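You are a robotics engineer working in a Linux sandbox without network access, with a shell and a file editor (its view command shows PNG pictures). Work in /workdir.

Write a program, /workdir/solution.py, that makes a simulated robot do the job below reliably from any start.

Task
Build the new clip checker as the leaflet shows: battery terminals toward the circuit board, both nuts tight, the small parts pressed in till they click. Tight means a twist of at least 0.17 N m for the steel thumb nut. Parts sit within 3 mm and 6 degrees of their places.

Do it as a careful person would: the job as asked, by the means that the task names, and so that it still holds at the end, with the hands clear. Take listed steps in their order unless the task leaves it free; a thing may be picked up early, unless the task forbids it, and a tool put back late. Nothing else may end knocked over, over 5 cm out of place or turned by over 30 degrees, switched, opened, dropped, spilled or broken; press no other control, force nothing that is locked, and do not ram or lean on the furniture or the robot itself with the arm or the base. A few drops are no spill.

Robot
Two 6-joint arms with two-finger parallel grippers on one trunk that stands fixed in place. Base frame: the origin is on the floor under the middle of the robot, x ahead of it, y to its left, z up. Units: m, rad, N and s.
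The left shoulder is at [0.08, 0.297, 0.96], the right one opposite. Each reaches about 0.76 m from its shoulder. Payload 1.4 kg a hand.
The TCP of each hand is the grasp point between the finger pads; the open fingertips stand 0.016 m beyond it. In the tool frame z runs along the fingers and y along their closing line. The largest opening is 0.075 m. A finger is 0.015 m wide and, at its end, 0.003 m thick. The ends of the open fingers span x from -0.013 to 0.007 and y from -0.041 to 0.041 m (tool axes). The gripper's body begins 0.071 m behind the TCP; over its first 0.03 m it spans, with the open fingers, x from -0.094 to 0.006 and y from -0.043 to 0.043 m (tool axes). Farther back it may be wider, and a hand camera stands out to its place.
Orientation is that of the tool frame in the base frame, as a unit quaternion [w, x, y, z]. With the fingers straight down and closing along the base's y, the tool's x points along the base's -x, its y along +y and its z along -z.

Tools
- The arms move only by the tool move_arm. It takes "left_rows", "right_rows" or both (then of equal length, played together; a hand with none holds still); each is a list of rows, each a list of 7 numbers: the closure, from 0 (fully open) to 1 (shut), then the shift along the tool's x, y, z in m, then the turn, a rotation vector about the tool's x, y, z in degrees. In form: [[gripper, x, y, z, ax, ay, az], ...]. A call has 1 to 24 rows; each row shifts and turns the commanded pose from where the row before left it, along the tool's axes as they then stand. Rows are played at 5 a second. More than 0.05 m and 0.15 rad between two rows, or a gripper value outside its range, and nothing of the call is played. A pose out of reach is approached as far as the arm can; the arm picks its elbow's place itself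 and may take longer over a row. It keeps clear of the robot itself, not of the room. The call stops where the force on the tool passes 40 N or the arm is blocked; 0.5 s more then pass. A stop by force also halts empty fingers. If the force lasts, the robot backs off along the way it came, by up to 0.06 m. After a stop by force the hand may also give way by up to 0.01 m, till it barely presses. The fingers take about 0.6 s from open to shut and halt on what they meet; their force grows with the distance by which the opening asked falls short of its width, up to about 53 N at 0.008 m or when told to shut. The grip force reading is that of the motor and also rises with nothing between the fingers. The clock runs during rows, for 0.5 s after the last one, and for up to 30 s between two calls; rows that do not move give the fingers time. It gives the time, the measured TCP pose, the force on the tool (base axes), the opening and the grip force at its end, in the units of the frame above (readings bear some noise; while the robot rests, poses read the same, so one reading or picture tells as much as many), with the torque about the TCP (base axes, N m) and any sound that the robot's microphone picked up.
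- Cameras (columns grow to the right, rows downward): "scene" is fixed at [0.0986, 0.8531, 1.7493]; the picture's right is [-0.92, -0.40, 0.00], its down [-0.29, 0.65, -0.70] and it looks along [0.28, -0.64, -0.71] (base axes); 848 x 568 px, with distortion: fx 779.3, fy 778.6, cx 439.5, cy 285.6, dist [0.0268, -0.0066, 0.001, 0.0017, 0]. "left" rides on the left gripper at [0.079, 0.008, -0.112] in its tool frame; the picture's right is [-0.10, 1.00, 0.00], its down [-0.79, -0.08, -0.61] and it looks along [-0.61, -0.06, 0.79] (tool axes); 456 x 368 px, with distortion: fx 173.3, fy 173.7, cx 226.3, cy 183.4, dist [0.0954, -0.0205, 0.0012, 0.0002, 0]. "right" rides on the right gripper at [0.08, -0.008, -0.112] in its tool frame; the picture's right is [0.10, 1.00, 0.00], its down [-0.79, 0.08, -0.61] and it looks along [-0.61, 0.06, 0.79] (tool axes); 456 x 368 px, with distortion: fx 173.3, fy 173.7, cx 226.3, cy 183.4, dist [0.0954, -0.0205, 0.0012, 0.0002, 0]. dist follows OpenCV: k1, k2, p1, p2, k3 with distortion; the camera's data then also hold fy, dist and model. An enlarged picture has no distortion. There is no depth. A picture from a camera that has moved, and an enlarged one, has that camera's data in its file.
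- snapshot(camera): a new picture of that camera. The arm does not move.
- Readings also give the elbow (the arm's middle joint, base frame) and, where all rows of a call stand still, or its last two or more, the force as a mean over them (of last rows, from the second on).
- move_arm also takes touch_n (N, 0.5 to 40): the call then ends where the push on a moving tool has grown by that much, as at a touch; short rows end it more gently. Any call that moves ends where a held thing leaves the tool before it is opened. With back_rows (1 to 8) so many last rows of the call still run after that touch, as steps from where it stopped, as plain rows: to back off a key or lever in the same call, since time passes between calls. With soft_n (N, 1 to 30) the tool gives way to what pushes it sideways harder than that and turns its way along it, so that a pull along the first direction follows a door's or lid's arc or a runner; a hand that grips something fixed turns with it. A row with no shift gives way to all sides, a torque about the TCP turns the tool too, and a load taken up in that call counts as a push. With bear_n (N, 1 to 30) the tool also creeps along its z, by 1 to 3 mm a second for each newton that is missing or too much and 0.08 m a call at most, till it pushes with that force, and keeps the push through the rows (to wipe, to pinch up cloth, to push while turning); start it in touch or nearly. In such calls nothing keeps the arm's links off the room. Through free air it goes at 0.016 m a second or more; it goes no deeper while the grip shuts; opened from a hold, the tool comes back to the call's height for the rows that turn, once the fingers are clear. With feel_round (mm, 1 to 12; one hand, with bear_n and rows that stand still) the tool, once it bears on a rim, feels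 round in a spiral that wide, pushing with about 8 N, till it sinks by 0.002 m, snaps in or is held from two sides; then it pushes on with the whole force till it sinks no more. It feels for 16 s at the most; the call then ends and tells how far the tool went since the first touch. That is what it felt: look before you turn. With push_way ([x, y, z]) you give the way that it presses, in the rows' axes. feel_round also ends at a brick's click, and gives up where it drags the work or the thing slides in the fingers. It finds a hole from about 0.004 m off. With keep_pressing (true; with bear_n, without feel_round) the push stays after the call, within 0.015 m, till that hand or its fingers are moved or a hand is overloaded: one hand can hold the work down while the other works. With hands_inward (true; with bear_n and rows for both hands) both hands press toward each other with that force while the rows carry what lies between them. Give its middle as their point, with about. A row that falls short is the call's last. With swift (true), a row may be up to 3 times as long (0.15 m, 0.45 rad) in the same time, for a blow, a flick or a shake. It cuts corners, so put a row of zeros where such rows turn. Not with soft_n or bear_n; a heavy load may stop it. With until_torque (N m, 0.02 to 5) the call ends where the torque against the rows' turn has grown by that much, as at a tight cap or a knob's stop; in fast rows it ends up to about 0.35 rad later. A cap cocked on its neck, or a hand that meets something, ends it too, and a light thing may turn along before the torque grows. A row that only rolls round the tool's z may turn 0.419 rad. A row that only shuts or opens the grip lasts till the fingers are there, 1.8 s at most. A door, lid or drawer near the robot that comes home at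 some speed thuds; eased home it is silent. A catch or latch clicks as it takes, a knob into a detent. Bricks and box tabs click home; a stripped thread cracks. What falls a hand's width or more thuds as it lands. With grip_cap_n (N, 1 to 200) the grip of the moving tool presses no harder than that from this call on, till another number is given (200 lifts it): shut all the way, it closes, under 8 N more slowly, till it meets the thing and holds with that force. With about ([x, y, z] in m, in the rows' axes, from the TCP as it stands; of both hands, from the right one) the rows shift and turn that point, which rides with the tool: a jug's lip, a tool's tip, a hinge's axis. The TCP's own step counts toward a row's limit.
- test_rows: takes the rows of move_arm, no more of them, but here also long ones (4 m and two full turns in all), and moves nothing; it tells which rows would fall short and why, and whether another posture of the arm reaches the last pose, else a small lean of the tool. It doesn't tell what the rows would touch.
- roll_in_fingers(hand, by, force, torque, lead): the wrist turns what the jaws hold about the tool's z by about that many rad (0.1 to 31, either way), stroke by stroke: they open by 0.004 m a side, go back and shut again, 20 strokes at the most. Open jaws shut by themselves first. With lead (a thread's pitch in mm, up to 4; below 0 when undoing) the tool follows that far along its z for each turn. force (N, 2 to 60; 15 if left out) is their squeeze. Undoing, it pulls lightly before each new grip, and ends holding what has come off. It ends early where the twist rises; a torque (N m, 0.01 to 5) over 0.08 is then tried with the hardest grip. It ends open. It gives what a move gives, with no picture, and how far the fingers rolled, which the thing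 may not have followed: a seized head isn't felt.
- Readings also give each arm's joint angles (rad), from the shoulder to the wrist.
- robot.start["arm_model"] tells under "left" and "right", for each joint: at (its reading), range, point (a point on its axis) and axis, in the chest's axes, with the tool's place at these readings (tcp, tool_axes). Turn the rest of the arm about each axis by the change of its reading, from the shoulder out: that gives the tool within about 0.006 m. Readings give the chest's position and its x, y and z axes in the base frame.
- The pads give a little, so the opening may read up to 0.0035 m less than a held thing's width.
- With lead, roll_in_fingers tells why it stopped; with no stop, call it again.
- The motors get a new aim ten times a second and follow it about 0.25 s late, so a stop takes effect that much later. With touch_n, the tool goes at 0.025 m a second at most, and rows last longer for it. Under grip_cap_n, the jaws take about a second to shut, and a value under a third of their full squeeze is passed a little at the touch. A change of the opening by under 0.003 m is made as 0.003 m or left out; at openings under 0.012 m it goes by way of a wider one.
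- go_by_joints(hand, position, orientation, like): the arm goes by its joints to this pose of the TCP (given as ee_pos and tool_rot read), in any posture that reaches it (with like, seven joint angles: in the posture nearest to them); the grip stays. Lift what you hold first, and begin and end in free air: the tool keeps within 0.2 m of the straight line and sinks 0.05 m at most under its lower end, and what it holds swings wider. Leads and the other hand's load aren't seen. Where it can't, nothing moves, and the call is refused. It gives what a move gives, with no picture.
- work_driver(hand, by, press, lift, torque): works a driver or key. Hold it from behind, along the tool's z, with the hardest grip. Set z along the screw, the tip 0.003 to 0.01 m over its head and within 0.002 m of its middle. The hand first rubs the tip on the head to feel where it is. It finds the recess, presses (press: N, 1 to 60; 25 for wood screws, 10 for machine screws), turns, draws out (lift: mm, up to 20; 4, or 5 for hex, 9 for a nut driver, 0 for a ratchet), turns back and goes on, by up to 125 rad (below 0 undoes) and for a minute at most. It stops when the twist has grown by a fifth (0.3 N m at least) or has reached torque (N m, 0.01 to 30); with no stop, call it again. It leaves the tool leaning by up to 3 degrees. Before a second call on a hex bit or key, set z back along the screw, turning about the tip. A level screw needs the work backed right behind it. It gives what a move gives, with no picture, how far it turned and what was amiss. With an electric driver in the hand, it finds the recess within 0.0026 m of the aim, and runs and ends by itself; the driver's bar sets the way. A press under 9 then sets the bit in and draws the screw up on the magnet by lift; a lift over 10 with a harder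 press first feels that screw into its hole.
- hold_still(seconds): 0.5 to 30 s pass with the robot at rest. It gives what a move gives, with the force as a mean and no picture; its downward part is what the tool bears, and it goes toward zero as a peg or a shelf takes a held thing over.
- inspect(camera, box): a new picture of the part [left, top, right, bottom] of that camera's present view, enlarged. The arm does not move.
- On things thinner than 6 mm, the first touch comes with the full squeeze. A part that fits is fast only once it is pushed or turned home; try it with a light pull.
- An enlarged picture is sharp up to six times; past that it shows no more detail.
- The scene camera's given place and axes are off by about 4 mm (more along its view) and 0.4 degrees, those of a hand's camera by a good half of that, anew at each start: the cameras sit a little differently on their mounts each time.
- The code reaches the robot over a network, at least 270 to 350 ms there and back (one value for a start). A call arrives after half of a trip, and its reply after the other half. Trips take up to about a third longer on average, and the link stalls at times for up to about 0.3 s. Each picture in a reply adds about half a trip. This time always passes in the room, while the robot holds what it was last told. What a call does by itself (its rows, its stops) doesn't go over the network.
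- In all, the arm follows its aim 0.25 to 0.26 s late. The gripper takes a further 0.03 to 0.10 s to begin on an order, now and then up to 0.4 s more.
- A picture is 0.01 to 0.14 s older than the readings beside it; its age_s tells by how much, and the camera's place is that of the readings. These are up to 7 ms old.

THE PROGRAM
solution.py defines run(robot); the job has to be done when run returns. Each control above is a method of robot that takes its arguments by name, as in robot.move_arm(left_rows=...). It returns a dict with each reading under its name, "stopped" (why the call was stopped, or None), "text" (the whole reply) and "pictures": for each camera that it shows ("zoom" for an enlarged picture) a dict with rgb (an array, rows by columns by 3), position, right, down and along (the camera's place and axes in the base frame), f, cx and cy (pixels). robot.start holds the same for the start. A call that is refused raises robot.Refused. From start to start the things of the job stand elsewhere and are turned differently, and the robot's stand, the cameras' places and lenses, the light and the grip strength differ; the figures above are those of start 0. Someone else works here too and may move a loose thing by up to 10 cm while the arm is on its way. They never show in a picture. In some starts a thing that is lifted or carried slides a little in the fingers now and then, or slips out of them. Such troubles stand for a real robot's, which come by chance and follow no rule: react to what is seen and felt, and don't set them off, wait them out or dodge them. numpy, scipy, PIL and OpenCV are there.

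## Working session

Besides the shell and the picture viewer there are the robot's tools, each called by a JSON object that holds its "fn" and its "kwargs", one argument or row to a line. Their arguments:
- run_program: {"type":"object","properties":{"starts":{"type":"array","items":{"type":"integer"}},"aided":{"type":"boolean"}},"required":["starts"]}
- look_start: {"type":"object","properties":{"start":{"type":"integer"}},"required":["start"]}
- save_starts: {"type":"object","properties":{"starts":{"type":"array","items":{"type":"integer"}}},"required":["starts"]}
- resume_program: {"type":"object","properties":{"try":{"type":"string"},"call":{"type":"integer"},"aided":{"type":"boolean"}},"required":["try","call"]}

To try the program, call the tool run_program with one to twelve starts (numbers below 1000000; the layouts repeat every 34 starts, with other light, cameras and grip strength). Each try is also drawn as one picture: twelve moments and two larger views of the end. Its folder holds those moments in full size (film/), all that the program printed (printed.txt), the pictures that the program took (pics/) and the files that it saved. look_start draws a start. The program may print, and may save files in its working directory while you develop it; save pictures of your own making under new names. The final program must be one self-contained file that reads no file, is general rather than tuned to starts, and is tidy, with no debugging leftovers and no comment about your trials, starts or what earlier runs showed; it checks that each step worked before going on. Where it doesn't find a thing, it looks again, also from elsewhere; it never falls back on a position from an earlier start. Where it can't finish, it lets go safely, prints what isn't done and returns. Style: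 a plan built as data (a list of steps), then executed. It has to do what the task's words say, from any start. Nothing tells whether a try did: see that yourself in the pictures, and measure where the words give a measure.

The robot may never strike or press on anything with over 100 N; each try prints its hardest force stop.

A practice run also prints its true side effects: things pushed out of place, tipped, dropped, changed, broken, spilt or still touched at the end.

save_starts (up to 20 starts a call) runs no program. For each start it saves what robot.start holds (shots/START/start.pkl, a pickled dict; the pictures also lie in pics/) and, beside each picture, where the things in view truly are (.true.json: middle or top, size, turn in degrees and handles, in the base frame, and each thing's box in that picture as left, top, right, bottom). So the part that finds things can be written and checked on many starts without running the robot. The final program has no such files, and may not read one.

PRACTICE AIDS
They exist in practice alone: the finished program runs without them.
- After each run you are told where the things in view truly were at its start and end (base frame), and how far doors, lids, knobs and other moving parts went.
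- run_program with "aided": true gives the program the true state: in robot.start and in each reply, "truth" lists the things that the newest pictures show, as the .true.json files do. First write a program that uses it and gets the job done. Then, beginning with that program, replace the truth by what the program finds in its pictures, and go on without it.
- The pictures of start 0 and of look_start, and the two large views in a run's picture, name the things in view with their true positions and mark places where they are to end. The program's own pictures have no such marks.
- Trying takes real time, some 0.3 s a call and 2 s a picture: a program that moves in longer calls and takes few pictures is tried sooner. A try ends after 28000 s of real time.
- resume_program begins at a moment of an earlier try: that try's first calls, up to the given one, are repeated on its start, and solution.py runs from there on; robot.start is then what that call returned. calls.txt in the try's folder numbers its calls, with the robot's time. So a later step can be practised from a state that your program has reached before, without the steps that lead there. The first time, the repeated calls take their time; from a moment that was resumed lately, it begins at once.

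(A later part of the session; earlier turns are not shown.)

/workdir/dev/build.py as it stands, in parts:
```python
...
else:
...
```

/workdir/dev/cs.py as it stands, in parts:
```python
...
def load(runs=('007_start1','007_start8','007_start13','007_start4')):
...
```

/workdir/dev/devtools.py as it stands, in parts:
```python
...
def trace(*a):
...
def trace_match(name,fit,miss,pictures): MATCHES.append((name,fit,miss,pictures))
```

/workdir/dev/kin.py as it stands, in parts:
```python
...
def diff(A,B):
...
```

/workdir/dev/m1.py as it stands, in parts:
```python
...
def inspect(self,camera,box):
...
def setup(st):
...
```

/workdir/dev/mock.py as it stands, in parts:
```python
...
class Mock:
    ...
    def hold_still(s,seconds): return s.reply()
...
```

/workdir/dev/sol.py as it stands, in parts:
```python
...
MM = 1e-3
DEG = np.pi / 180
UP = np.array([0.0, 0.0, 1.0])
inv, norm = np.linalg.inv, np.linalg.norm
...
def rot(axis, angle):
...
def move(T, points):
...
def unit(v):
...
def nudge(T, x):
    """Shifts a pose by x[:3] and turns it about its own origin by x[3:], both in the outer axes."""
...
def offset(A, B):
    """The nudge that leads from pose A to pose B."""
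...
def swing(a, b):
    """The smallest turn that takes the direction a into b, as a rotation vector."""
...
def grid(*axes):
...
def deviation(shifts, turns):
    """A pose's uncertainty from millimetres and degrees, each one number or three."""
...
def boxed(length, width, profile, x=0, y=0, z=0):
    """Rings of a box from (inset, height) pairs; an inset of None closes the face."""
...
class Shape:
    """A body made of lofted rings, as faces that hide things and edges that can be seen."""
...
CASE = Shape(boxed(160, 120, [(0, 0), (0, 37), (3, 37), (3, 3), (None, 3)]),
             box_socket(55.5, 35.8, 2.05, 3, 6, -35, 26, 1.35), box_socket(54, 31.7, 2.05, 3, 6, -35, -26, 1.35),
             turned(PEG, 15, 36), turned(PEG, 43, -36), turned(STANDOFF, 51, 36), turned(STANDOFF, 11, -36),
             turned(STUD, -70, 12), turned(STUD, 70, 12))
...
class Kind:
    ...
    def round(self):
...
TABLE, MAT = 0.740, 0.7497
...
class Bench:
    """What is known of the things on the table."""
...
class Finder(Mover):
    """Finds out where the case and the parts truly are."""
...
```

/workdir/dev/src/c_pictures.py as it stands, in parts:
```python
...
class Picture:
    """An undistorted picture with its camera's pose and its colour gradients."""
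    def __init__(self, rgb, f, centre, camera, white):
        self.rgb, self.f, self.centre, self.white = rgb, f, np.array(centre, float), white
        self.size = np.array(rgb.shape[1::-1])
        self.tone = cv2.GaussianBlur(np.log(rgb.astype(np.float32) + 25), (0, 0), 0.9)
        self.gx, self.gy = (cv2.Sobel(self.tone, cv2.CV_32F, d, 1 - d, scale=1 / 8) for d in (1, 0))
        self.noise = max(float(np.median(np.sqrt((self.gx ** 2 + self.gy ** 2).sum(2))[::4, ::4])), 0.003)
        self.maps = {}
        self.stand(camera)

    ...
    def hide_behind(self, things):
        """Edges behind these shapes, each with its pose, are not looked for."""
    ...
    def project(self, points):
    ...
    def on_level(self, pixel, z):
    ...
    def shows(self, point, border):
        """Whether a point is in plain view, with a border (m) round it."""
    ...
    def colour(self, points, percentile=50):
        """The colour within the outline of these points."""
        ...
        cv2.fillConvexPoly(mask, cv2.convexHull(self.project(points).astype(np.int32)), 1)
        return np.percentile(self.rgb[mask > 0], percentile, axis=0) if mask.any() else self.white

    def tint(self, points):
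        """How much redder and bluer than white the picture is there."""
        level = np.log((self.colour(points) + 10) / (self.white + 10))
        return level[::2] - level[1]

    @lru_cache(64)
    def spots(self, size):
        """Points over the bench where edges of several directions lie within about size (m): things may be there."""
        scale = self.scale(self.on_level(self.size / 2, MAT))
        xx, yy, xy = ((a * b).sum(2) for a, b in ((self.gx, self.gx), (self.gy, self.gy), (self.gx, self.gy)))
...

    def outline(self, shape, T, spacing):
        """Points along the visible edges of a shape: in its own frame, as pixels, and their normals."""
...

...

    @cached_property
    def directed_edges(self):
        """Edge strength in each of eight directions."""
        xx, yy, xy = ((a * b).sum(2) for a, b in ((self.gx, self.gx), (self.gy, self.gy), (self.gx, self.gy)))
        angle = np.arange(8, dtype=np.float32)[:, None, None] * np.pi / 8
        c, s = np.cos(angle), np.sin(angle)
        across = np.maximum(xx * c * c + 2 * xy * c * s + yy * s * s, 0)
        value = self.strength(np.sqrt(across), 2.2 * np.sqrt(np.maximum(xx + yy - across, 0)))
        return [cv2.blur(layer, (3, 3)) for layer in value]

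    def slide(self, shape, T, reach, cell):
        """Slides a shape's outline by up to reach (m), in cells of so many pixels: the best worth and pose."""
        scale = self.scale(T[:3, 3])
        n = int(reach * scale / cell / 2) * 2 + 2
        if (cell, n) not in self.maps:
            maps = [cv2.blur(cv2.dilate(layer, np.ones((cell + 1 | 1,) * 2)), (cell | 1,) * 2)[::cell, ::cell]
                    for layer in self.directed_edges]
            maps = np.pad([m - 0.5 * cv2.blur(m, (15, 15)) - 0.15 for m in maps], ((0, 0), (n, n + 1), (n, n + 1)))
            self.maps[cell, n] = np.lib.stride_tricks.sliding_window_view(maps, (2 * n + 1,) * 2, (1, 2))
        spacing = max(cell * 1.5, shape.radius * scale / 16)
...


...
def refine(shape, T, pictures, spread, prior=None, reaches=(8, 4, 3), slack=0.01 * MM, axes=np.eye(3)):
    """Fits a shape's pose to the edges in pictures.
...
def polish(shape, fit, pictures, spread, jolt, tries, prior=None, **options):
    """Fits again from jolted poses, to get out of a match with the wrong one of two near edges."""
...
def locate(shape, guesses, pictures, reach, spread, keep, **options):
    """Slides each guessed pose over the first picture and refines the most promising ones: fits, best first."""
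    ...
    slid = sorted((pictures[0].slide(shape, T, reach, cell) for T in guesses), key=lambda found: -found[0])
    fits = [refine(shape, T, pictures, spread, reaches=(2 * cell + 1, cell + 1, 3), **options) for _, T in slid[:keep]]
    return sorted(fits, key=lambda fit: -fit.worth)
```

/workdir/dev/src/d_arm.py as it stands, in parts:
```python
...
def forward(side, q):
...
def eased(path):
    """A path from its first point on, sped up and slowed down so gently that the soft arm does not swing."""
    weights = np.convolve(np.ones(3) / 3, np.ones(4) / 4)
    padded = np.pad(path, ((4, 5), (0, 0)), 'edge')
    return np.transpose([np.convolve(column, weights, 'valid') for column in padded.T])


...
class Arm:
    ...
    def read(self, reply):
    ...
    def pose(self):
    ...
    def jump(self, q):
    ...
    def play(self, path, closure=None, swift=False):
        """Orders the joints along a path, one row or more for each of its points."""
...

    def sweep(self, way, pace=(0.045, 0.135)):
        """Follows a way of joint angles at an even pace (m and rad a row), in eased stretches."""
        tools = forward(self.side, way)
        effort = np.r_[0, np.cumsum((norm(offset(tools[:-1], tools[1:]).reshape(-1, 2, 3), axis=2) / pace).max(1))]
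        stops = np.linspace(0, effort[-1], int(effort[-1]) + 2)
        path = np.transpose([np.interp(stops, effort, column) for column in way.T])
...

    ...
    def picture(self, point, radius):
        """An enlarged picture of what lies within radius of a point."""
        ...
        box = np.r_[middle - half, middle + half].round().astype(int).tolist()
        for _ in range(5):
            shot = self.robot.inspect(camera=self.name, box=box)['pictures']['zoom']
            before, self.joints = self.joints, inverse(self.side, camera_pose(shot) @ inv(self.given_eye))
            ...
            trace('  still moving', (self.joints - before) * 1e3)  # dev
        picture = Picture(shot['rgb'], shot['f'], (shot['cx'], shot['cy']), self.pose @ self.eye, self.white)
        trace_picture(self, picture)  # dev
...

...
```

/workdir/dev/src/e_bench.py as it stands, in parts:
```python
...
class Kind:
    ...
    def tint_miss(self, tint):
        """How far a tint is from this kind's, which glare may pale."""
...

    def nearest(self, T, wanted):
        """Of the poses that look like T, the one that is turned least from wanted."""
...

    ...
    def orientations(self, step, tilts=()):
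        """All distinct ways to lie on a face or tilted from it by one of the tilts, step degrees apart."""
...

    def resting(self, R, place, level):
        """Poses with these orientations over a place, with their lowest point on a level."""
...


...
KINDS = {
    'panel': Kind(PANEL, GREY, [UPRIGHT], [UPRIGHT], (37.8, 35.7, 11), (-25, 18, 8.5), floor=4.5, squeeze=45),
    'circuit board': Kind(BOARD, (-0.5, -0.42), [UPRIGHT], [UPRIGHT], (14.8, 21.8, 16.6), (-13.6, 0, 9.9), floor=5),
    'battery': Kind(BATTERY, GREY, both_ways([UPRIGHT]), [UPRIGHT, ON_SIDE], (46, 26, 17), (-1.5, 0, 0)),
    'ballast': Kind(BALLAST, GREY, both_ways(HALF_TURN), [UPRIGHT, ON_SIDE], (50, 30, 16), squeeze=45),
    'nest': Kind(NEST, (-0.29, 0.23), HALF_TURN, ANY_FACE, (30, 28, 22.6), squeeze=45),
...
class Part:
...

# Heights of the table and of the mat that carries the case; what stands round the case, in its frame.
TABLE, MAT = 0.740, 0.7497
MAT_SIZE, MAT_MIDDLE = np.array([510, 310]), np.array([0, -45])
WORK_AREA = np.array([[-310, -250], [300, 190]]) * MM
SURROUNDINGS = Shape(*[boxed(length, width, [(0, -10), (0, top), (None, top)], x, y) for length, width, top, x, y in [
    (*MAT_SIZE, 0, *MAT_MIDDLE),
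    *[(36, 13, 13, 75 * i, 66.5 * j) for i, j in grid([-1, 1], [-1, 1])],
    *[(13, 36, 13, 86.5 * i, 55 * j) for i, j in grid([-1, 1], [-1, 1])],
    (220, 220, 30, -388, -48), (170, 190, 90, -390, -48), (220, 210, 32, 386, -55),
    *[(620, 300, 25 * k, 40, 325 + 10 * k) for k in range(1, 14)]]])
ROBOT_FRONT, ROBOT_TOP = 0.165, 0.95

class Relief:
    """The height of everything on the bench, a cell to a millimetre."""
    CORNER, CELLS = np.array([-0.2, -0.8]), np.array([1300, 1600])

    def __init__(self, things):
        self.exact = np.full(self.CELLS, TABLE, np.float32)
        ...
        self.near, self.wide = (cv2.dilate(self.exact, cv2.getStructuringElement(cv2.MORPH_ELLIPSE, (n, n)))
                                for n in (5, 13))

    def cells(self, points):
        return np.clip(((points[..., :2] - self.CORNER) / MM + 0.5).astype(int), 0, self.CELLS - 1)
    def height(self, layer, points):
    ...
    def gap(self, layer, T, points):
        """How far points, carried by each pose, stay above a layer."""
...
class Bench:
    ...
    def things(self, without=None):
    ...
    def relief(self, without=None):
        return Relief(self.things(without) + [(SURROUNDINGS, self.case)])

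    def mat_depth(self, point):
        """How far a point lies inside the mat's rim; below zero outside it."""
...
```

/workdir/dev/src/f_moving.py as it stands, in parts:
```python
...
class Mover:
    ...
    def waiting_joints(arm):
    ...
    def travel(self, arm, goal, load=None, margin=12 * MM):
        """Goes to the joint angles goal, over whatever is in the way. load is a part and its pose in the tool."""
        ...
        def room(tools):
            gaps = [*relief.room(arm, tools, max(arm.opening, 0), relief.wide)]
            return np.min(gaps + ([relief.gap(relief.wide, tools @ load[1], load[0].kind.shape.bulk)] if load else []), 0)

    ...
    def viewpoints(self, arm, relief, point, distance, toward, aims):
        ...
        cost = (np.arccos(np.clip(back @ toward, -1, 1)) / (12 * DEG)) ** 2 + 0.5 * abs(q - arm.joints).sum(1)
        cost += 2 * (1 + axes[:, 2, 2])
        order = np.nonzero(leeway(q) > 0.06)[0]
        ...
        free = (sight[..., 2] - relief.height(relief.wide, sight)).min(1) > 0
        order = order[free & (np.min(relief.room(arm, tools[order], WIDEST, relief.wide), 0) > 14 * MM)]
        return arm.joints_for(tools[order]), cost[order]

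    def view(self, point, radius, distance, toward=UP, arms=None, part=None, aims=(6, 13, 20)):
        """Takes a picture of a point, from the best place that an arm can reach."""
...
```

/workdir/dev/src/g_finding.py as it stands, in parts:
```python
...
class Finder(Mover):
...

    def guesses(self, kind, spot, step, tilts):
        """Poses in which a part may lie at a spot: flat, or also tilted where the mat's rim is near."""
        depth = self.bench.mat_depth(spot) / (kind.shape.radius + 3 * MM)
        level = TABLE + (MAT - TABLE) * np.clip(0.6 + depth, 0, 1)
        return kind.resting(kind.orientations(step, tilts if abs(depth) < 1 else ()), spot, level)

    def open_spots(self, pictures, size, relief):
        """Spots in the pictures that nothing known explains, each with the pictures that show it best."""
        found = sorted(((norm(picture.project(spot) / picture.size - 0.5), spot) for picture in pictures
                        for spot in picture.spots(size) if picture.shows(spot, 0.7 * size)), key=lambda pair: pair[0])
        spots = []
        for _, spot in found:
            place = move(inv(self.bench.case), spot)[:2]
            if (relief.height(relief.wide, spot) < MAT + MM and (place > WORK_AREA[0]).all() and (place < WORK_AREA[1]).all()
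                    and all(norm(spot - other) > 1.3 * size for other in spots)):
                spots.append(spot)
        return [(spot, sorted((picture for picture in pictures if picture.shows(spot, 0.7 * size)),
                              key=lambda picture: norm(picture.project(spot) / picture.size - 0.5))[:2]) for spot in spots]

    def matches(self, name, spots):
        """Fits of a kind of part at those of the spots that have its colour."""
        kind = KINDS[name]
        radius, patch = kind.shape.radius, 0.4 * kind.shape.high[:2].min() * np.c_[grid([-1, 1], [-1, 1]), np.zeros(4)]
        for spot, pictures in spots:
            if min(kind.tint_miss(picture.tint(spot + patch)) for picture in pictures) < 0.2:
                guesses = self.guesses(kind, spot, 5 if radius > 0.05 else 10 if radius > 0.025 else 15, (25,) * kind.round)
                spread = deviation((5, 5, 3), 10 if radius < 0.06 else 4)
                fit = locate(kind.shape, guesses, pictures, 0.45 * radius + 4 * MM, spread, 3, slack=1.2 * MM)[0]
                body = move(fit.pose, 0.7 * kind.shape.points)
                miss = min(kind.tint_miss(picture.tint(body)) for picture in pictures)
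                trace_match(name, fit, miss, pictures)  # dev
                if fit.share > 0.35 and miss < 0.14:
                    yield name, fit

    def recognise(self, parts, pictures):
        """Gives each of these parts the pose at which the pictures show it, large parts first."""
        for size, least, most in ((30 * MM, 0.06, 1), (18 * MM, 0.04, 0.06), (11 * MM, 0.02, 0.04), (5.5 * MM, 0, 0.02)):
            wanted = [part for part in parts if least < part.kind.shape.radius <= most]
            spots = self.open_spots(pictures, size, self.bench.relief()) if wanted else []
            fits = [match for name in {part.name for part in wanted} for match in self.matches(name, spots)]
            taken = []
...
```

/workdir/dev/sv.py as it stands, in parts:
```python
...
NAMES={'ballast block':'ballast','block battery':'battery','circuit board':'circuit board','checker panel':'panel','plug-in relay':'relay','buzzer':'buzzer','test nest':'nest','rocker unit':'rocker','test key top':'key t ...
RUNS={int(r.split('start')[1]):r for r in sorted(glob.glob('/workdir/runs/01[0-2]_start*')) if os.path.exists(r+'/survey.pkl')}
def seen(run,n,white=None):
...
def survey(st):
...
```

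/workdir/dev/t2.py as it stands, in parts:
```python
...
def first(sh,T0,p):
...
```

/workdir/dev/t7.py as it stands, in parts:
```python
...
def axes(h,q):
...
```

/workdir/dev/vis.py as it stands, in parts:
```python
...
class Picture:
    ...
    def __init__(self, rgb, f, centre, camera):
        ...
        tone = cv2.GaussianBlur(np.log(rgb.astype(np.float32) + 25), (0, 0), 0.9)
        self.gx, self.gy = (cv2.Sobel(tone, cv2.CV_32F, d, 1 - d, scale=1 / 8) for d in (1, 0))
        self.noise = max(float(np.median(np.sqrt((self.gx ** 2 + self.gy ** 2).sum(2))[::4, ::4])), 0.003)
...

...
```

{"fn": "run_program", "kwargs": {
  "starts": [0]
}}

```text
start 0: the program ran to its end; ended at 38 s after 34 calls; force stops 0; side effects: none; picture: runs/013_start0/film.png
truly, at the start (base frame, m): ballast block middle [0.632, -0.11, 0.753], turned 3.0 degrees; block battery middle [0.561, -0.128, 0.758], turned 147.0 degrees; circuit board middle [0.547, -0.058, 0.759], turned -90.0 degrees; checker panel middle [0.566, 0.278, 0.757], turned -109.0 degrees; plug-in relay middle [0.317, -0.144, 0.759], turned -108.0 degrees; buzzer middle [0.611, 0.091, 0.758], turned 40.0 degrees; test nest middle [0.342, 0.232, 0.761], turned 103.0 degrees; rocker unit middle [0.292, -0.074, 0.749], turned 141.0 degrees; test key top middle [0.595, 0.023, 0.758], turned -43.0 degrees; orange lamp lens middle [0.407, 0.136, 0.757], turned -77.0 degrees; green lamp lens middle [0.313, -0.017, 0.757], turned 136.0 degrees; red lamp lens middle [0.386, -0.11, 0.757], turned -57.0 degrees; steel thumb nut middle [0.358, 0.022, 0.757], turned -37.0 degrees; steel thumb nut middle [0.415, 0.185, 0.757], turned -142.0 degrees; folded blue t-shirt middle [0.447,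 -0.299, 0.77], turned -89.0 degrees; folded green t-shirt middle [0.453, -0.293, 0.75], turned -91.0 degrees
truly, at the end (base frame, m): ballast block middle [0.632, -0.11, 0.753], turned 3.0 degrees; block battery middle [0.561, -0.128, 0.758], turned 147.0 degrees; circuit board middle [0.547, -0.058, 0.759], turned -90.0 degrees; checker panel middle [0.566, 0.278, 0.757], turned -109.0 degrees; plug-in relay middle [0.317, -0.144, 0.759], turned -108.0 degrees; buzzer middle [0.611, 0.091, 0.758], turned 40.0 degrees; test nest middle [0.342, 0.232, 0.761], turned 103.0 degrees; rocker unit middle [0.292, -0.074, 0.749], turned 141.0 degrees; test key top middle [0.595, 0.023, 0.758], turned -43.0 degrees; orange lamp lens middle [0.407, 0.136, 0.757], turned -77.0 degrees; green lamp lens middle [0.313, -0.017, 0.757], turned 136.0 degrees; red lamp lens middle [0.386, -0.11, 0.757], turned -57.0 degrees; steel thumb nut middle [0.358, 0.022, 0.757], turned -37.0 degrees; steel thumb nut middle [0.415, 0.185, 0.757], turned -142.0 degrees; checker case middle [0.507, 0.08, 0.777], turned -90.0 degrees; assembly board middle [0.462, 0.08, 0.751], turned -90.0 degrees
truly, parts that move: sample box right lid wing turns from 90 (shut) to 0 (open) degrees: 0 at the start, 0 to 0 on the way, 0 at the end
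```

```bash
cd /workdir/runs; cut -c1-120 013_start0/log.txt; for d in 010_* 011_*; do echo -n "$d "; for n in 5 20; do grep -h age_s $d/pics/*zoom.json | sed 's/.*age_s": //;s/}//' | sed -n ${n}p | tr '\n' ' '; done; done
```

```text
[8s c1] move 0 lag [ 2.82  8.81 -5.64 -5.29 -3.37  7.2 ] [0.4373, -0.1004, 0.8978] [0.358, 0.691, 0.0, 1.237, 1.274, 1.5
[8s c1]   still moving [-1.04 -2.98  3.83 -0.24  1.8   0.22]
[8s c2]   pic lag [ 3.87 11.75 -9.42 -5.01 -5.1   7.1 ] case [477.11  76.28 741.73] 0.6646
[8s c3]   pic lag [ 3.87 11.77 -9.47 -4.94 -5.1   7.1 ] case [477.15  76.27 741.72] 0.6692
[8s c4]   pic lag [ 3.65 11.63 -9.21 -5.   -5.1   6.9 ] case [477.2   76.35 741.64] 0.6654
[13s c5] move 1 lag [-2.42 -0.31 14.62 -4.58 -3.5   8.82] [0.5516, -0.0899, 0.9018] [0.243, 1.07, 0.0, 0.597, 1.384, 1.3
[13s c5]   still moving [-1.02 -4.34 -5.74 -2.14 -0.36 -0.53]
[13s c5]   still moving [ 0.04  1.62 23.35  0.03 -0.17  2.89]
[13s c6]   pic lag [-1.26  2.81 -3.73 -2.08 -2.96  6.57] case [487.2   71.23 745.55] 0.6894
[13s c7]   pic lag [-1.26  2.79 -3.71 -2.13 -2.96  6.56] case [487.2   71.28 745.6 ] 0.6901
[13s c8]   pic lag [-1.26  2.96 -4.03 -1.93 -2.96  6.46] case [487.17  71.31 745.62] 0.6913
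[19s c9] move 2 lag [  2.07  -5.55 -19.66   1.69   3.71  -5.33] [0.4344, -0.0999, 0.889] [0.36, 0.705, 0.0, 1.248, 1.269
[19s c9]   still moving [-0.73 -1.56  2.69 -0.69  0.93 -1.94]
[19s c10]   pic lag [  2.79  -3.82 -22.22   2.37   2.78  -3.29] case [477.56  76.82 742.17] 0.6604
[19s c11]   pic lag [  2.58  -3.76 -21.9    2.29   2.8   -3.5 ] case [477.66  76.93 742.03] 0.6645
[19s c12]   pic lag [  2.65  -3.97 -21.11   2.1    2.78  -3.3 ] case [477.73  76.89 741.98] 0.6599
[24s c13] move 3 lag [-2.55 18.23 -9.93  7.37 -7.59  2.39] [0.5512, -0.0906, 0.9044] [0.243, 1.052, 0.0, 0.618, 1.374, 1
[24s c13]   still moving [-0.75 -3.19 12.74 -0.96 -0.1  -0.9 ]
[24s c14]   pic lag [ -1.8   21.3  -22.44   8.04  -7.47   3.25] case [485.95  70.65 744.98] 0.7051
[24s c15]   pic lag [ -1.61  21.5  -23.19   8.3   -7.46   3.37] case [485.9   70.66 744.89] 0.6939
[24s c16]   pic lag [ -1.61  21.46 -23.52   8.44  -7.43   3.33] case [485.88  70.74 744.87] 0.6898
[30s c17] move 4 lag [  3.36  -0.66 -18.81   7.5    4.49  -4.44] [0.4364, -0.0996, 0.8911] [0.356, 0.702, 0.0, 1.248, 1.
[30s c17]   still moving [-2.01 -1.1   3.02 -0.17 -1.46 -1.18]
[30s c18]   pic lag [  5.36   0.52 -21.92   7.8    5.9   -3.28] case [477.61  76.54 741.62] 0.6657
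[30s c19]   pic lag [  5.15   0.47 -21.44   7.57   5.93  -3.39] case [477.58  76.61 741.63] 0.666
[30s c20]   pic lag [  5.15   0.57 -21.58   7.78   5.92  -3.4 ] case [477.58  76.61 741.64] 0.6661
[35s c21] move 5 lag [-4.45  7.46 10.98 -2.07 -4.91  3.11] [0.5518, -0.089, 0.9047] [0.244, 1.066, 0.0, 0.593, 1.386, 1.
[35s c21]   still moving [-0.33 -0.49  2.75  1.87 -0.1  -1.28]
[35s c21]   still moving [-1.14 -2.12 20.89 -7.67 -0.03 -0.58]
[35s c22]   pic lag [ -2.99  10.14 -13.19   4.11  -4.77   4.95] case [487.06  70.91 745.19] 0.7035
[35s c23]   pic lag [ -2.8   10.46 -13.81   4.31  -4.75   5.02] case [487.05  70.78 745.23] 0.7012
[35s c24]   pic lag [ -2.8   10.56 -14.04   4.42  -4.68   4.94] case [486.97  70.91 745.23] 0.6944
010_start13 0.04 0.041 010_start6 0.05 0.034 011_start0 0.122 0.122 011_start1 0.029 0.047 011_start10 0.09 0.107 011_start11 0.054 0.035 011_start12 0.024 0.03 011_start15 0.029 0.017 011_start4 0.102 0.1 011_start5 0.125 0.111 011_start8 0.029 0.047 
```

```bash
cd /workdir/dev; python3 - <<'E'
p='src/d_arm.py'; s=open(p).read()
s=s.replace('''    def sweep(self, way, pace=(0.045, 0.135)):
        """Follows a way of joint angles at an even pace (m and rad a row), in eased stretches."""
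        tools = forward(self.side, way)
        effort = np.r_[0, np.cumsum((norm(offset(tools[:-1], tools[1:]).reshape(-1, 2, 3), axis=2) / pace).max(1))]
''','''    def sweep(self, way):
        """Follows a way of joint angles at an even pace, in eased stretches."""
        tools = forward(self.side, way)
        steps = np.c_[norm(offset(tools[:-1], tools[1:]).reshape(-1, 2, 3), axis=2), abs(np.diff(way[:, 1:3], axis=0))]
        effort = np.r_[0, np.cumsum((steps / (0.045, 0.135, 0.05, 0.07)).max(1))]
''')
s=s.replace("np.pad(path, ((4, 5), (0, 0)), 'edge')","np.pad(path, ((4, 6), (0, 0)), 'edge')")
open(p,'w').write(s)
E
python3 build.py x_swing.py
```

```text
1087 lines
```

{"fn": "run_program", "kwargs": {
  "starts": [0]
}}

```text
start 0: the program ran to its end; ended at 46 s after 32 calls; force stops 0; side effects: none; picture: runs/014_start0/film.png
truly, at the start (base frame, m): ballast block middle [0.632, -0.11, 0.753], turned 3.0 degrees; block battery middle [0.561, -0.128, 0.758], turned 147.0 degrees; circuit board middle [0.547, -0.058, 0.759], turned -90.0 degrees; checker panel middle [0.566, 0.278, 0.757], turned -109.0 degrees; plug-in relay middle [0.317, -0.144, 0.759], turned -108.0 degrees; buzzer middle [0.611, 0.091, 0.758], turned 40.0 degrees; test nest middle [0.342, 0.232, 0.761], turned 103.0 degrees; rocker unit middle [0.292, -0.074, 0.749], turned 141.0 degrees; test key top middle [0.595, 0.023, 0.758], turned -43.0 degrees; orange lamp lens middle [0.407, 0.136, 0.757], turned -77.0 degrees; green lamp lens middle [0.313, -0.017, 0.757], turned 136.0 degrees; red lamp lens middle [0.386, -0.11, 0.757], turned -57.0 degrees; steel thumb nut middle [0.358, 0.022, 0.757], turned -37.0 degrees; steel thumb nut middle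 [0.415, 0.185, 0.757], turned -142.0 degrees; folded blue t-shirt middle [0.447, -0.299, 0.77], turned -89.0 degrees; folded green t-shirt middle [0.453, -0.293, 0.75], turned -91.0 degrees
truly, at the end (base frame, m): ballast block middle [0.632, -0.11, 0.753], turned 3.0 degrees; block battery middle [0.561, -0.128, 0.758], turned 147.0 degrees; circuit board middle [0.547, -0.058, 0.759], turned -90.0 degrees; checker panel middle [0.566, 0.278, 0.757], turned -109.0 degrees; plug-in relay middle [0.317, -0.144, 0.759], turned -108.0 degrees; buzzer middle [0.611, 0.091, 0.758], turned 40.0 degrees; test nest middle [0.342, 0.232, 0.761], turned 103.0 degrees; rocker unit middle [0.292, -0.074, 0.749], turned 141.0 degrees; test key top middle [0.595, 0.023, 0.758], turned -43.0 degrees; orange lamp lens middle [0.407, 0.136, 0.757], turned -77.0 degrees; green lamp lens middle [0.313, -0.017, 0.757], turned 136.0 degrees; red lamp lens middle [0.386, -0.11, 0.757], turned -57.0 degrees; steel thumb nut middle [0.358, 0.022, 0.757], turned -37.0 degrees; steel thumb nut middle [0.415, 0.185, 0.757], turned -142.0 degrees; checker case middle [0.507, 0.08, 0.777], turned -90.0 degrees; assembly board middle [0.462, 0.08, 0.751], turned -90.0 degrees
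truly, parts that move: sample box right lid wing turns from 90 (shut) to 0 (open) degrees: 0 at the start, 0 to 0 on the way, 0 at the end
```

```bash
cd /workdir/runs; cut -c1-105 014_start0/log.txt | awk '/move|still/{print;n=0;next} n++==0'
```

```text
[8s c1] move 0 lag [ 1.92 10.06 -9.69 -1.26 -4.94  6.21] [0.4372, -0.1003, 0.8972] [0.358, 0.689, 0.0, 1.
[8s c1]   still moving [-1.15 -1.38  2.06  1.03  0.81  0.11]
[8s c2]   pic lag [  3.07  11.45 -11.75  -2.21  -5.76   6.16] case [477.41  76.22 741.46] 0.6687
[15s c5] move 1 lag [-5.88  2.47 -5.82  2.85 -4.52  1.07] [0.5493, -0.0888, 0.8977] [0.246, 1.068, 0.0, 0
[15s c5]   still moving [-4.66 -4.75  8.6  -3.39 -1.5  -2.55]
[15s c6]   pic lag [ -1.22   7.28 -14.53   6.39  -3.03   3.64] case [486.94  71.56 745.62] 0.6976
[22s c9] move 2 lag [ 3.86 -3.62 -3.61  0.91  3.52 -5.83] [0.4388, -0.0991, 0.8935] [0.356, 0.705, 0.0, 1
[22s c9]   still moving [-1.44 -0.35  1.58  0.52 -0.17 -1.91]
[22s c10]   pic lag [ 5.3  -3.24 -4.85  0.01  3.69 -3.88] case [477.5   76.43 741.8 ] 0.6554
[29s c13] move 3 lag [ -1.46   5.04 -11.55   3.28  -2.42   8.63] [0.549, -0.0909, 0.8976] [0.241, 1.063, 
[29s c13]   still moving [-0.27 -4.39  7.62 -2.55  0.53  1.39]
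[29s c14]   pic lag [ -1.19   9.5  -19.32   5.92  -2.96   7.19] case [486.94  71.53 745.63] 0.687
[36s c17] move 4 lag [ 1.75 -9.57  7.86 -1.85  3.06 -3.62] [0.4402, -0.0977, 0.8938] [0.358, 0.709, 0.0, 
[36s c17]   still moving [-1.4  -4.65  7.79 -2.84 -1.03  0.28]
[36s c18]   pic lag [ 3.15 -4.93  0.11  0.95  4.07 -3.89] case [477.56  75.88 741.83] 0.6645
[43s c21] move 5 lag [ -2.73   7.59 -16.51   4.29  -6.69   3.36] [0.5486, -0.091, 0.8972] [0.243, 1.058, 
[43s c21]   still moving [-0.13 -9.6  18.6  -9.18  0.51  0.91]
[43s c22]   pic lag [ -2.6   17.29 -35.31  13.61  -7.17   2.4 ] case [486.38  71.45 745.34] 0.6944
```

```bash
cd /workdir/dev; cat > x_swing.py <<'E'
def run(robot):
    bench=Bench([],pose(rot(2,-np.pi/2),(0.5136,0.079,MAT))); F=Finder(robot,bench); arm=F.arms[1]
    for a in F.arms: a.jump(F.waiting_joints(a))
    A,B=np.array([0.36,0.7,1.23,1.27,1.5,1.55]),np.array([0.24,1.07,0.61,1.38,1.3,1.72])
    def show(tag,r): arm.read(r); trace(tag,r['clock'],'lag',((arm.ordered-arm.joints)*1e3).round(1),'tcp',((forward(-1,arm.joints)-forward(-1,arm.ordered))[:3,3]*1e3).round(1))
    F.travel(arm,A)
    for k in range(6):
        q=[B,A][k%2]; way=np.linspace(arm.ordered,q,11); arm.play(np.r_[eased(way),[q]*(k//2*3)] if k>1 else eased(way)); show(f'move{k}',STATE['last'])
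        for i in range(3):
            show('   still',robot.hold_still(seconds=0.5))
        arm.play([arm.ordered]*3); show('   rows',STATE['last']); show('   still',robot.hold_still(seconds=0.5))
E
python3 build.py x_swing.py
```

```text
1089 lines
```

{"fn": "run_program", "kwargs": {
  "starts": [0]
}}

```text
start 0: the program ran to its end; ended at 79 s after 39 calls; force stops 0; side effects: none; picture: runs/015_start0/film.png
truly, at the start (base frame, m): ballast block middle [0.632, -0.11, 0.753], turned 3.0 degrees; block battery middle [0.561, -0.128, 0.758], turned 147.0 degrees; circuit board middle [0.547, -0.058, 0.759], turned -90.0 degrees; checker panel middle [0.566, 0.278, 0.757], turned -109.0 degrees; plug-in relay middle [0.317, -0.144, 0.759], turned -108.0 degrees; buzzer middle [0.611, 0.091, 0.758], turned 40.0 degrees; test nest middle [0.342, 0.232, 0.761], turned 103.0 degrees; rocker unit middle [0.292, -0.074, 0.749], turned 141.0 degrees; test key top middle [0.595, 0.023, 0.758], turned -43.0 degrees; orange lamp lens middle [0.407, 0.136, 0.757], turned -77.0 degrees; green lamp lens middle [0.313, -0.017, 0.757], turned 136.0 degrees; red lamp lens middle [0.386, -0.11, 0.757], turned -57.0 degrees; steel thumb nut middle [0.358, 0.022, 0.757], turned -37.0 degrees; steel thumb nut middle [0.415, 0.185, 0.757], turned -142.0 degrees; folded blue t-shirt middle [0.447, -0.299, 0.77], turned -89.0 degrees; folded green t-shirt middle [0.453, -0.293, 0.75], turned -91.0 degrees
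truly, at the end (base frame, m): ballast block middle [0.632, -0.11, 0.753], turned 3.0 degrees; block battery middle [0.561, -0.128, 0.758], turned 147.0 degrees; circuit board middle [0.547, -0.058, 0.759], turned -90.0 degrees; checker panel middle [0.566, 0.278, 0.757], turned -109.0 degrees; plug-in relay middle [0.317, -0.144, 0.759], turned -108.0 degrees; buzzer middle [0.611, 0.091, 0.758], turned 40.0 degrees; test nest middle [0.342, 0.232, 0.761], turned 103.0 degrees; rocker unit middle [0.292, -0.074, 0.749], turned 141.0 degrees; test key top middle [0.595, 0.023, 0.758], turned -43.0 degrees; orange lamp lens middle [0.407, 0.136, 0.757], turned -77.0 degrees; green lamp lens middle [0.313, -0.017, 0.757], turned 136.0 degrees; red lamp lens middle [0.386, -0.11, 0.757], turned -57.0 degrees; steel thumb nut middle [0.358, 0.022, 0.757], turned -37.0 degrees; steel thumb nut middle [0.415, 0.185, 0.757], turned -142.0 degrees; checker case middle [0.507, 0.08, 0.777], turned -90.0 degrees; assembly board middle [0.462, 0.08, 0.751], turned -90.0 degrees
truly, parts that move: sample box right lid wing turns from 90 (shut) to 0 (open) degrees: 0 at the start, 0 to 0 on the way, 0 at the end
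```

```bash
cd /workdir/runs; cut -d']' -f2- 015_start0/log.txt
```

```text
 move0 11.9 lag [-1.5  2.8  0.5 -5.9 -2.8  4.2] tcp [-1.4  0.1  1.1]
    still 13.3 lag [-1.3  3.   0.1 -5.8 -2.7  4.4] tcp [-1.4 -0.   1.1]
    still 14.7 lag [-1.2  2.1  1.4 -6.2 -2.7  4.5] tcp [-1.3 -0.   1. ]
    still 16.1 lag [-1.   2.3  1.  -6.1 -2.7  4.7] tcp [-1.3 -0.1  1. ]
    rows 17.6 lag [-1.   2.3  1.  -6.1 -2.7  4.7] tcp [-1.3 -0.1  1. ]
    still 19.0 lag [-1.   2.3  1.  -6.1 -2.7  4.7] tcp [-1.3 -0.1  1. ]
 move1 23.1 lag [ 4.9 -9.6  1.2  0.8  5.1 -3.1] tcp [ 0.7 -1.1 -3.3]
    still 24.4 lag [ 4.8 -9.2  0.5  1.1  5.1 -3.1] tcp [ 0.6 -1.1 -3.3]
    still 25.8 lag [ 4.8 -9.1  0.8  0.7  5.1 -3.1] tcp [ 0.6 -1.1 -3.2]
    still 27.2 lag [ 4.6 -9.2  1.   0.6  5.1 -3.4] tcp [ 0.6 -1.  -3.2]
    rows 28.8 lag [ 4.5 -8.8  0.3  0.9  5.1 -3.4] tcp [ 0.5 -1.  -3.2]
    still 30.2 lag [ 4.5 -8.8  0.3  0.9  5.1 -3.4] tcp [ 0.5 -1.  -3.2]
 move2 35.0 lag [ -1.6  16.8 -29.5  15.3  -3.8   6.2] tcp [-1.6 -0.   0.4]
    still 36.5 lag [ -1.6  16.8 -29.5  15.3  -3.8   6.2] tcp [-1.6 -0.   0.4]
    still 37.8 lag [ -1.5  17.1 -30.4  15.9  -3.8   6.4] tcp [-1.6 -0.1  0.3]
    still 39.1 lag [ -1.4  16.2 -28.6  15.1  -3.8   6.5] tcp [-1.5 -0.1  0.3]
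    rows 40.6 lag [ -1.4  16.2 -28.6  15.1  -3.8   6.5] tcp [-1.5 -0.1  0.3]
    still 42.0 lag [ -1.2  16.4 -29.   15.2  -3.7   6.7] tcp [-1.5 -0.2  0.3]
 move3 46.7 lag [ 4.7 -6.6 -5.   7.3  7.4 -5. ] tcp [ 0.7 -0.6 -3.5]
    still 48.1 lag [ 4.7 -6.6 -5.   7.3  7.4 -5. ] tcp [ 0.7 -0.6 -3.5]
    still 49.5 lag [ 4.4 -6.3 -5.5  7.5  7.4 -5.3] tcp [ 0.6 -0.5 -3.5]
    still 50.8 lag [ 4.4 -6.3 -5.5  7.5  7.4 -5.3] tcp [ 0.6 -0.5 -3.5]
    rows 52.4 lag [ 4.3 -5.9 -6.2  7.8  7.4 -5.3] tcp [ 0.5 -0.5 -3.5]
    still 53.8 lag [ 4.1 -6.  -5.9  7.7  7.4 -5.6] tcp [ 0.5 -0.4 -3.5]
 move4 59.1 lag [ -0.5 -11.2  26.7 -17.   -1.3   6.4] tcp [0.2 0.2 1.1]
    still 60.5 lag [ -0.3 -12.   28.4 -17.8  -1.3   6.7] tcp [0.3 0.1 1.1]
    still 61.8 lag [ -0.4 -10.9  26.3 -16.7  -1.6   5.1] tcp [0.3 0.1 1.1]
    still 63.2 lag [ -0.4 -10.8  25.6 -16.1  -1.6   5.1] tcp [0.3 0.1 1. ]
    rows 64.7 lag [ -0.2 -10.5  25.2 -16.   -1.6   5.3] tcp [ 0.3 -0.   1. ]
    still 66.0 lag [ -0.2 -10.5  25.2 -16.   -1.6   5.3] tcp [ 0.3 -0.   1. ]
 move5 71.4 lag [  3.8 -11.2   4.8   4.4   4.2  -4.4] tcp [ 2.2 -0.2 -3.2]
    still 72.7 lag [  3.5 -11.5   5.8   3.7   4.1  -1.9] tcp [ 2.1 -0.1 -3.1]
    still 74.2 lag [  3.5 -11.5   5.8   3.7   4.1  -1.9] tcp [ 2.1 -0.1 -3.1]
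    still 75.6 lag [  3.4 -11.1   5.1   4.    4.1  -2. ] tcp [ 2.  -0.1 -3.1]
    rows 77.0 lag [  3.4 -11.1   5.1   4.    4.1  -2. ] tcp [ 2.  -0.1 -3.1]
    still 78.5 lag [  3.4 -11.1   5.1   4.    4.1  -2. ] tcp [ 2.  -0.1 -3.1]
```

```bash
cd /workdir/dev
python3 - <<'E'
p='src/d_arm.py'; s=open(p).read()
a=s.index("        for _ in range(5):\n            shot ="); b=s.index("        picture = Picture(shot")
s=s[:a]+'''        for _ in range(4):
            shot = self.robot.inspect(camera=self.name, box=box)['pictures']['zoom']
            if norm((forward(self.side, self.joints) @ self.given_eye)[:3, 3] - shot['position']) < 1.2 * MM:
                break
            trace('  still moving', ((forward(self.side, self.joints) @ self.given_eye)[:3, 3] - shot['position']) * 1e3)  # dev
            self.read(self.robot.hold_still(seconds=0.5))
'''+s[b:]
open(p,'w').write(s)

p='src/c_pictures.py'; s=open(p).read()
a=s.index("    @lru_cache(64)\n    def spots"); b=s.index("    def outline(self")
s=s[:a]+'''    @cached_property
    def spots(self):
        """Points over the bench where edges of several directions come together: things may lie there."""
        scale = self.scale(self.on_level(self.size / 2, MAT))
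        xx, yy, xy = self.products
        weight = (xx + yy) / (xx + yy + (3 * self.noise) ** 2) ** 2
        xx, yy, xy = (cv2.GaussianBlur(layer * weight, (0, 0), 5.5 * MM * scale) for layer in self.products)
        corner = ((xx + yy) / 2 - np.hypot((xx - yy) / 2, xy)) * scale
        rows, cols = np.nonzero((corner == cv2.dilate(corner, np.ones((13, 13)))) & (corner > 120))
        return [self.on_level(np.array(px), MAT + 5 * MM) for px in zip(cols, rows)]

'''+s[b:]
s=s.replace('''    @cached_property
    def directed_edges(self):
        """Edge strength in each of eight directions."""
        xx, yy, xy = ((a * b).sum(2) for a, b in ((self.gx, self.gx), (self.gy, self.gy), (self.gx, self.gy)))
''','''    @cached_property
    def directed_edges(self):
        """Edge strength in each of eight directions."""
        xx, yy, xy = self.products
''')
s=s.replace('''        self.noise = max(float(np.median(np.sqrt((self.gx ** 2 + self.gy ** 2).sum(2))[::4, ::4])), 0.003)
''','''        self.products = [(a * b).sum(2) for a, b in ((self.gx, self.gx), (self.gy, self.gy), (self.gx, self.gy))]
        self.noise = max(float(np.median(np.sqrt(self.products[0] + self.products[1])[::4, ::4])), 0.003)
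''')
s=s.replace("        self.tone = cv2.GaussianBlur","        tone = cv2.GaussianBlur").replace("cv2.Sobel(self.tone,","cv2.Sobel(tone,")
s=s.replace('''        if (cell, n) not in self.maps:
''','''        if (cell, n) not in self.maps:
''')
s=s.replace("self.maps[cell, n] = np.lib.stride_tricks.sliding_window_view(maps, (2 * n + 1,) * 2, (1, 2))","self.maps = {(cell, n): np.lib.stride_tricks.sliding_window_view(maps, (2 * n + 1,) * 2, (1, 2))}")
s=s.replace("reaches=(2 * cell + 1, cell + 1, 3)","reaches=(2 * cell + 3, cell + 2, 3)")
open(p,'w').write(s)

p='src/e_bench.py'; s=open(p).read()
s=s.replace("(220, 220, 30, -388, -48), (170, 190, 90, -390, -48), (220, 210, 32, 386, -55),","(220, 220, 30, -388, -48), (170, 190, 90, -390, -48), (220, 210, 32, 386, -55),")
s=s.replace('''                                for n in (5, 13))
''','''                                for n in (5, 13))
        self.safe = np.maximum(self.wide, MAT + TALLEST_PART)
''')
s=s.replace("ROBOT_FRONT, ROBOT_TOP = 0.165, 0.95","ROBOT_FRONT, ROBOT_TOP, TALLEST_PART = 0.165, 0.95, 0.021")
s=s.replace('''    """The height of everything on the bench, a cell to a millimetre."""''','''    """The height of everything on the bench, a cell to a millimetre.

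    Its layers are exact, grown a little (near), grown more (wide), and high enough for a part anywhere (safe).
    """''')
s=s.replace('''    def nearest(self, T, wanted):''','''    def resembles(self, other):
        return self.tint == other.tint and abs(self.shape.radius - other.shape.radius) < 5 * MM

    def nearest(self, T, wanted):''')
s=s.replace('''    def resting(self, R, place, level):''','''    def levelled(self, T, within):
        """The pose turned to lie flat on a face, if it is within so many degrees of that."""
        ups = np.array([rest[2] @ alike for rest in self.rests for alike in self.symmetry])
        up = ups[np.argmax(ups @ T[2, :3])]
        if self.round and abs(up[2]) < 0.5:
            up = unit(T[2, :3] * (1, 1, 0))
        turn = swing(T[:3, :3] @ up, UP)
        return nudge(T, np.r_[0, 0, 0, turn]) if norm(turn) < within * DEG else None

    def resting(self, R, place, level):''')
open(p,'w').write(s)

p='src/f_moving.py'; s=open(p).read()
s=s.replace("max(arm.opening, 0), relief.wide)]","max(arm.opening, 0), relief.safe)]").replace("relief.gap(relief.wide, tools @ load[1]","relief.gap(relief.safe, tools @ load[1]")
s=s.replace("WIDEST, relief.wide), 0) > 14 * MM)]","WIDEST, relief.safe), 0) > 13 * MM)]")
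s=s.replace("cost += 2 * (1 + axes[:, 2, 2])","cost += 2 * (1 + axes[:, 2, 2]) + 4 * np.maximum(0.8 - q[:, 2], 0)")
open(p,'w').write(s)

p='src/g_finding.py'; s=open(p).read()
s=s[:s.index("\n    def guesses(self")]
s+='''
    def guesses(self, kind, spot, step, tilts):
        """Poses in which a part may lie at a spot: flat, or also tilted where the mat's rim is near."""
        depth = self.bench.mat_depth(spot) / (kind.shape.radius + 4 * MM)
        level = TABLE + (MAT - TABLE) * np.clip(0.6 + depth, 0, 1)
        return kind.resting(kind.orientations(step, tilts if abs(depth) < 1 else ()), spot, level)

    def open_spots(self, tiles, known):
        """Spots of the work area that none of the known things explains; those in a tile's middle come first."""
        relief = Relief(known)
        spots = [(norm(tile.project(spot) / tile.size - 0.5), spot) for tile in tiles for spot in tile.spots
                 if tile.shows(spot, 3 * MM) and relief.height(relief.wide, spot) < MAT]
        spots = np.array([spot for _, spot in sorted(spots, key=lambda pair: pair[0])]).reshape(-1, 3)
        places = move(inv(self.bench.case), spots)[:, :2]
        return spots[((places > WORK_AREA[0]) & (places < WORK_AREA[1])).all(1)]

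    def matches(self, name, spots, tiles):
        """Rough fits of a kind of part near those of the spots that have its colour."""
        kind, done = KINDS[name], []
        radius = kind.shape.radius
        around = np.c_[grid([-1, 0, 1], [-1, 0, 1]), np.zeros(9)]
        for spot in spots:
            if any(norm(spot - other) < np.clip(0.6 * radius, 8 * MM, 25 * MM) for other in done):
                continue
            pictures = sorted((tile for tile in tiles if tile.shows(spot, 3 * MM)),
                              key=lambda tile: abs(tile.project(spot) / tile.size - 0.5).max())[:2]
            if min(kind.tint_miss(pictures[0].tint(spot + 5 * MM * aside + 2 * MM * around)) for aside in around) > 0.16:
                continue
            done.append(spot)
            guesses = self.guesses(kind, spot, 5 if radius > 0.06 else 10 if radius > 0.025 else 15, (30,) * kind.round)
            spread, reach = deviation((5, 5, 3), 10 if radius < 0.06 else 4), 0.25 * radius + min(0.8 * radius, 25 * MM)
            fit = locate(kind.shape, guesses, pictures, reach, spread, 3, slack=2 * MM)[0]
            miss = min(kind.tint_miss(picture.tint(move(fit.pose, 0.7 * kind.shape.points))) for picture in pictures)
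            trace_match(name, fit, miss, pictures)  # dev
            if fit.share > 0.33 and miss < 0.14:
                yield name, fit

    def leads(self, parts, tiles, duds):
        """The likeliest place for each of the parts, as names and poses; large parts are looked for first."""
        known, leads = self.bench.things() + [(CORNER_BLOCKS, self.bench.case)], []
        for least, most in ((0.06, 1), (0.04, 0.06), (0.02, 0.04), (0, 0.02)):
            names = [part.name for part in parts if least < part.kind.shape.radius <= most]
            spots = self.open_spots(tiles, known) if names else []
            found = [match for name in dict.fromkeys(names) for match in self.matches(name, spots, tiles)]
            for name, fit in sorted(found, key=lambda match: -match[1].worth * match[1].share):
                others = [(shape, T) for shape, T in known if shape is not CORNER_BLOCKS]
                others += [(shape, T) for shape, T in duds if shape is KINDS[name].shape]
                if name in names and all(norm((fit.pose - T)[:2, 3]) > shape.high[:2].min() + 5 * MM for shape, T in others):
                    names.remove(name)
                    leads.append((name, fit.pose))
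                    known.append((KINDS[name].shape, fit.pose))
                    trace('lead', name, f'{fit.share:.2f}', fit.pose[:3, 3] * 1e3)  # dev
        return leads

    def close_view(self, kind, T, pictures):
        """Adds a close picture of a part, from above or from another side than the last one."""
        point, radius = T[:3, 3], kind.shape.radius
        toward, arms = UP, None
        if pictures:
            heading = np.arctan2(point[1] - 0.3 * self.active.side, point[0])
            sides = rot(2, heading + np.array([-2.2, 2.2, -1.2, 1.2, np.pi])) @ unit(np.array([0.7, 0, 1]))
            taken = unit(np.array([picture.camera[:3, 3] for picture in pictures]) - point)
            toward, arms = sides[np.argmin((sides @ taken.T).max(1))], [self.active]
        pictures.append(self.view(point, radius + 16 * MM, 0.17 + 0.4 * radius, toward, arms))

    def close_fits(self, kind, spot, pictures):
        """Fits of the different ways in which a part may lie in close pictures, best first."""
        shape = kind.shape
        guesses = self.guesses(kind, spot, 4 if shape.radius > 0.04 else 10, (18, 36, 54) if kind.round else
                               (18,) * (shape.radius < 0.04))
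        options = dict(spread=deviation((5, 5, 3), 10 if shape.radius < 0.06 else 4), slack=0.6 * MM)
        fit = locate(shape, guesses, pictures, 12 * MM, keep=10, **options)[0]
        fits = []
        for flip in kind.look_alikes:
            start = refine(shape, fit.pose @ flip, pictures, **options)
            fits.append(polish(shape, start, pictures, jolt=deviation(0.5, 0.05 / shape.radius), tries=5, **options))
        return sorted(fits, key=lambda fit: -fit.worth)
'''
open(p,'w').write(s)
p='src/e_bench.py'; s=open(p).read()
s=s.replace('''SURROUNDINGS = Shape(*[boxed(length, width, [(0, -10), (0, top), (None, top)], x, y) for length, width, top, x, y in [
    (*MAT_SIZE, 0, *MAT_MIDDLE),
    *[(36, 13, 13, 75 * i, 66.5 * j) for i, j in grid([-1, 1], [-1, 1])],
    *[(13, 36, 13, 86.5 * i, 55 * j) for i, j in grid([-1, 1], [-1, 1])],
    (220, 220, 30, -388, -48), (170, 190, 90, -390, -48), (220, 210, 32, 386, -55),
    *[(620, 300, 25 * k, 40, 325 + 10 * k) for k in range(1, 14)]]])
''','''CORNER_BLOCKS = slabs([(36, 13, 13, 75 * i, 66.5 * j) for i, j in grid([-1, 1], [-1, 1])]
                      + [(13, 36, 13, 86.5 * i, 55 * j) for i, j in grid([-1, 1], [-1, 1])])
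SURROUNDINGS = slabs([(*MAT_SIZE, 0, *MAT_MIDDLE), (220, 220, 30, -388, -48), (170, 190, 90, -390, -48),
                      (220, 210, 32, 386, -55)] + [(620, 300, 25 * k, 40, 325 + 10 * k) for k in range(1, 14)])
''')
s=s.replace("[(SURROUNDINGS, self.case)])","[(CORNER_BLOCKS, self.case), (SURROUNDINGS, self.case)])")
s=s.replace("# Heights of the table and of the mat",'''def slabs(sizes):
    """Boxes that stand on the table, each from its length, width, top, x and y."""
    return Shape(*[boxed(length, width, [(0, -10), (0, top), (None, top)], x, y) for length, width, top, x, y in sizes])


# Heights of the table and of the mat''')
s=s.replace("WORK_AREA = np.array([[-310, -250], [300, 190]]) * MM","WORK_AREA = np.array([[-310, -250], [305, 188]]) * MM")
open(p,'w').write(s)
E
python3 build.py lib
cat > t23.py <<'E'
from sv import *
from m1 import setup
for st in [int(a) for a in sys.argv[1:]] or RUNS:
    S,P,Tr=survey(st); m,b=setup(st); b.case=S['case']; b.parts=[Part(n) for n in list(KINDS)+['nut']]
    for p in P: p.hide_behind([(CASE,b.case),p.hand])
    F=Finder(m,b); t=time.time(); MATCHES.clear(); L=F.leads(b.parts,P,[]); out=[]
    for name,T in L:
        kind=KINDS[name]; fit=[f for n,f,_,_ in MATCHES if f.pose is T][0]
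        c=move(T,(kind.shape.low+kind.shape.high)/2)
        d=min(norm(c-x) for n,x,_ in Tr if n==name)/MM
        rivals=[f.worth*f.share for n,f,miss,_ in MATCHES if miss<0.14 and f.share>0.33 and (n==name and min(norm(f.pose[:2,3]-x[:2]) for n2,x,_ in Tr)>0.03 and not any(norm(f.pose[:2,3]-T2[:2,3])<KINDS[n2].shape.radius for n2,T2 in L))]
        r=max(rivals or [0])/fit.worth/fit.share
        if d>7 or r>0.5 or fit.share<0.42: out.append(f"{name[:4]} {fit.share:.2f}"+(f' r{r:.1f}' if r>0.5 else '')+(f' D{d:.0f} '+min(Tr,key=lambda a:norm(a[1]-c))[0]*bool(min(norm(a[1]-c) for a in Tr)<0.012) if d>7 else ''))
    print(st,f'{time.time()-t:.0f}s n{len(MATCHES)} leads {len(L)}',[p.name for p in b.parts if p.name not in [n for n,_ in L]],' | '.join(out),flush=True)
E
sed -i 's/runs\/01\[0-2\]_start/runs\/01[01]_start/' sv.py
(python3 t23.py 0 1 4 5 6 8 > /tmp/a.txt 2>&1 & python3 t23.py 10 11 12 13 15 > /tmp/b.txt 2>&1; wait); cat /tmp/a.txt /tmp/b.txt
```

```text
1122 lines
0 53s n345 leads 14 [] circ 0.46 D20  | batt 0.47 D15 
1 49s n293 leads 14 [] 
4 41s n258 leads 14 [] 
5 44s n300 leads 14 [] ball 0.54 r0.6 | rela 0.70 D7 relay
6 47s n298 leads 14 [] nut 0.35 | buzz 0.51 r0.5
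8 42s n286 leads 14 [] rock 0.55 r0.6
10 49s n297 leads 14 [] 
11 51s n296 leads 14 [] 
12 47s n283 leads 14 [] circ 0.68 D10 circuit board
13 40s n274 leads 14 [] key  0.40 | buzz 0.37
15 40s n267 leads 14 [] ball 0.75 D8 ballast | nut 0.43 r1.0 | buzz 0.52 r0.5
```

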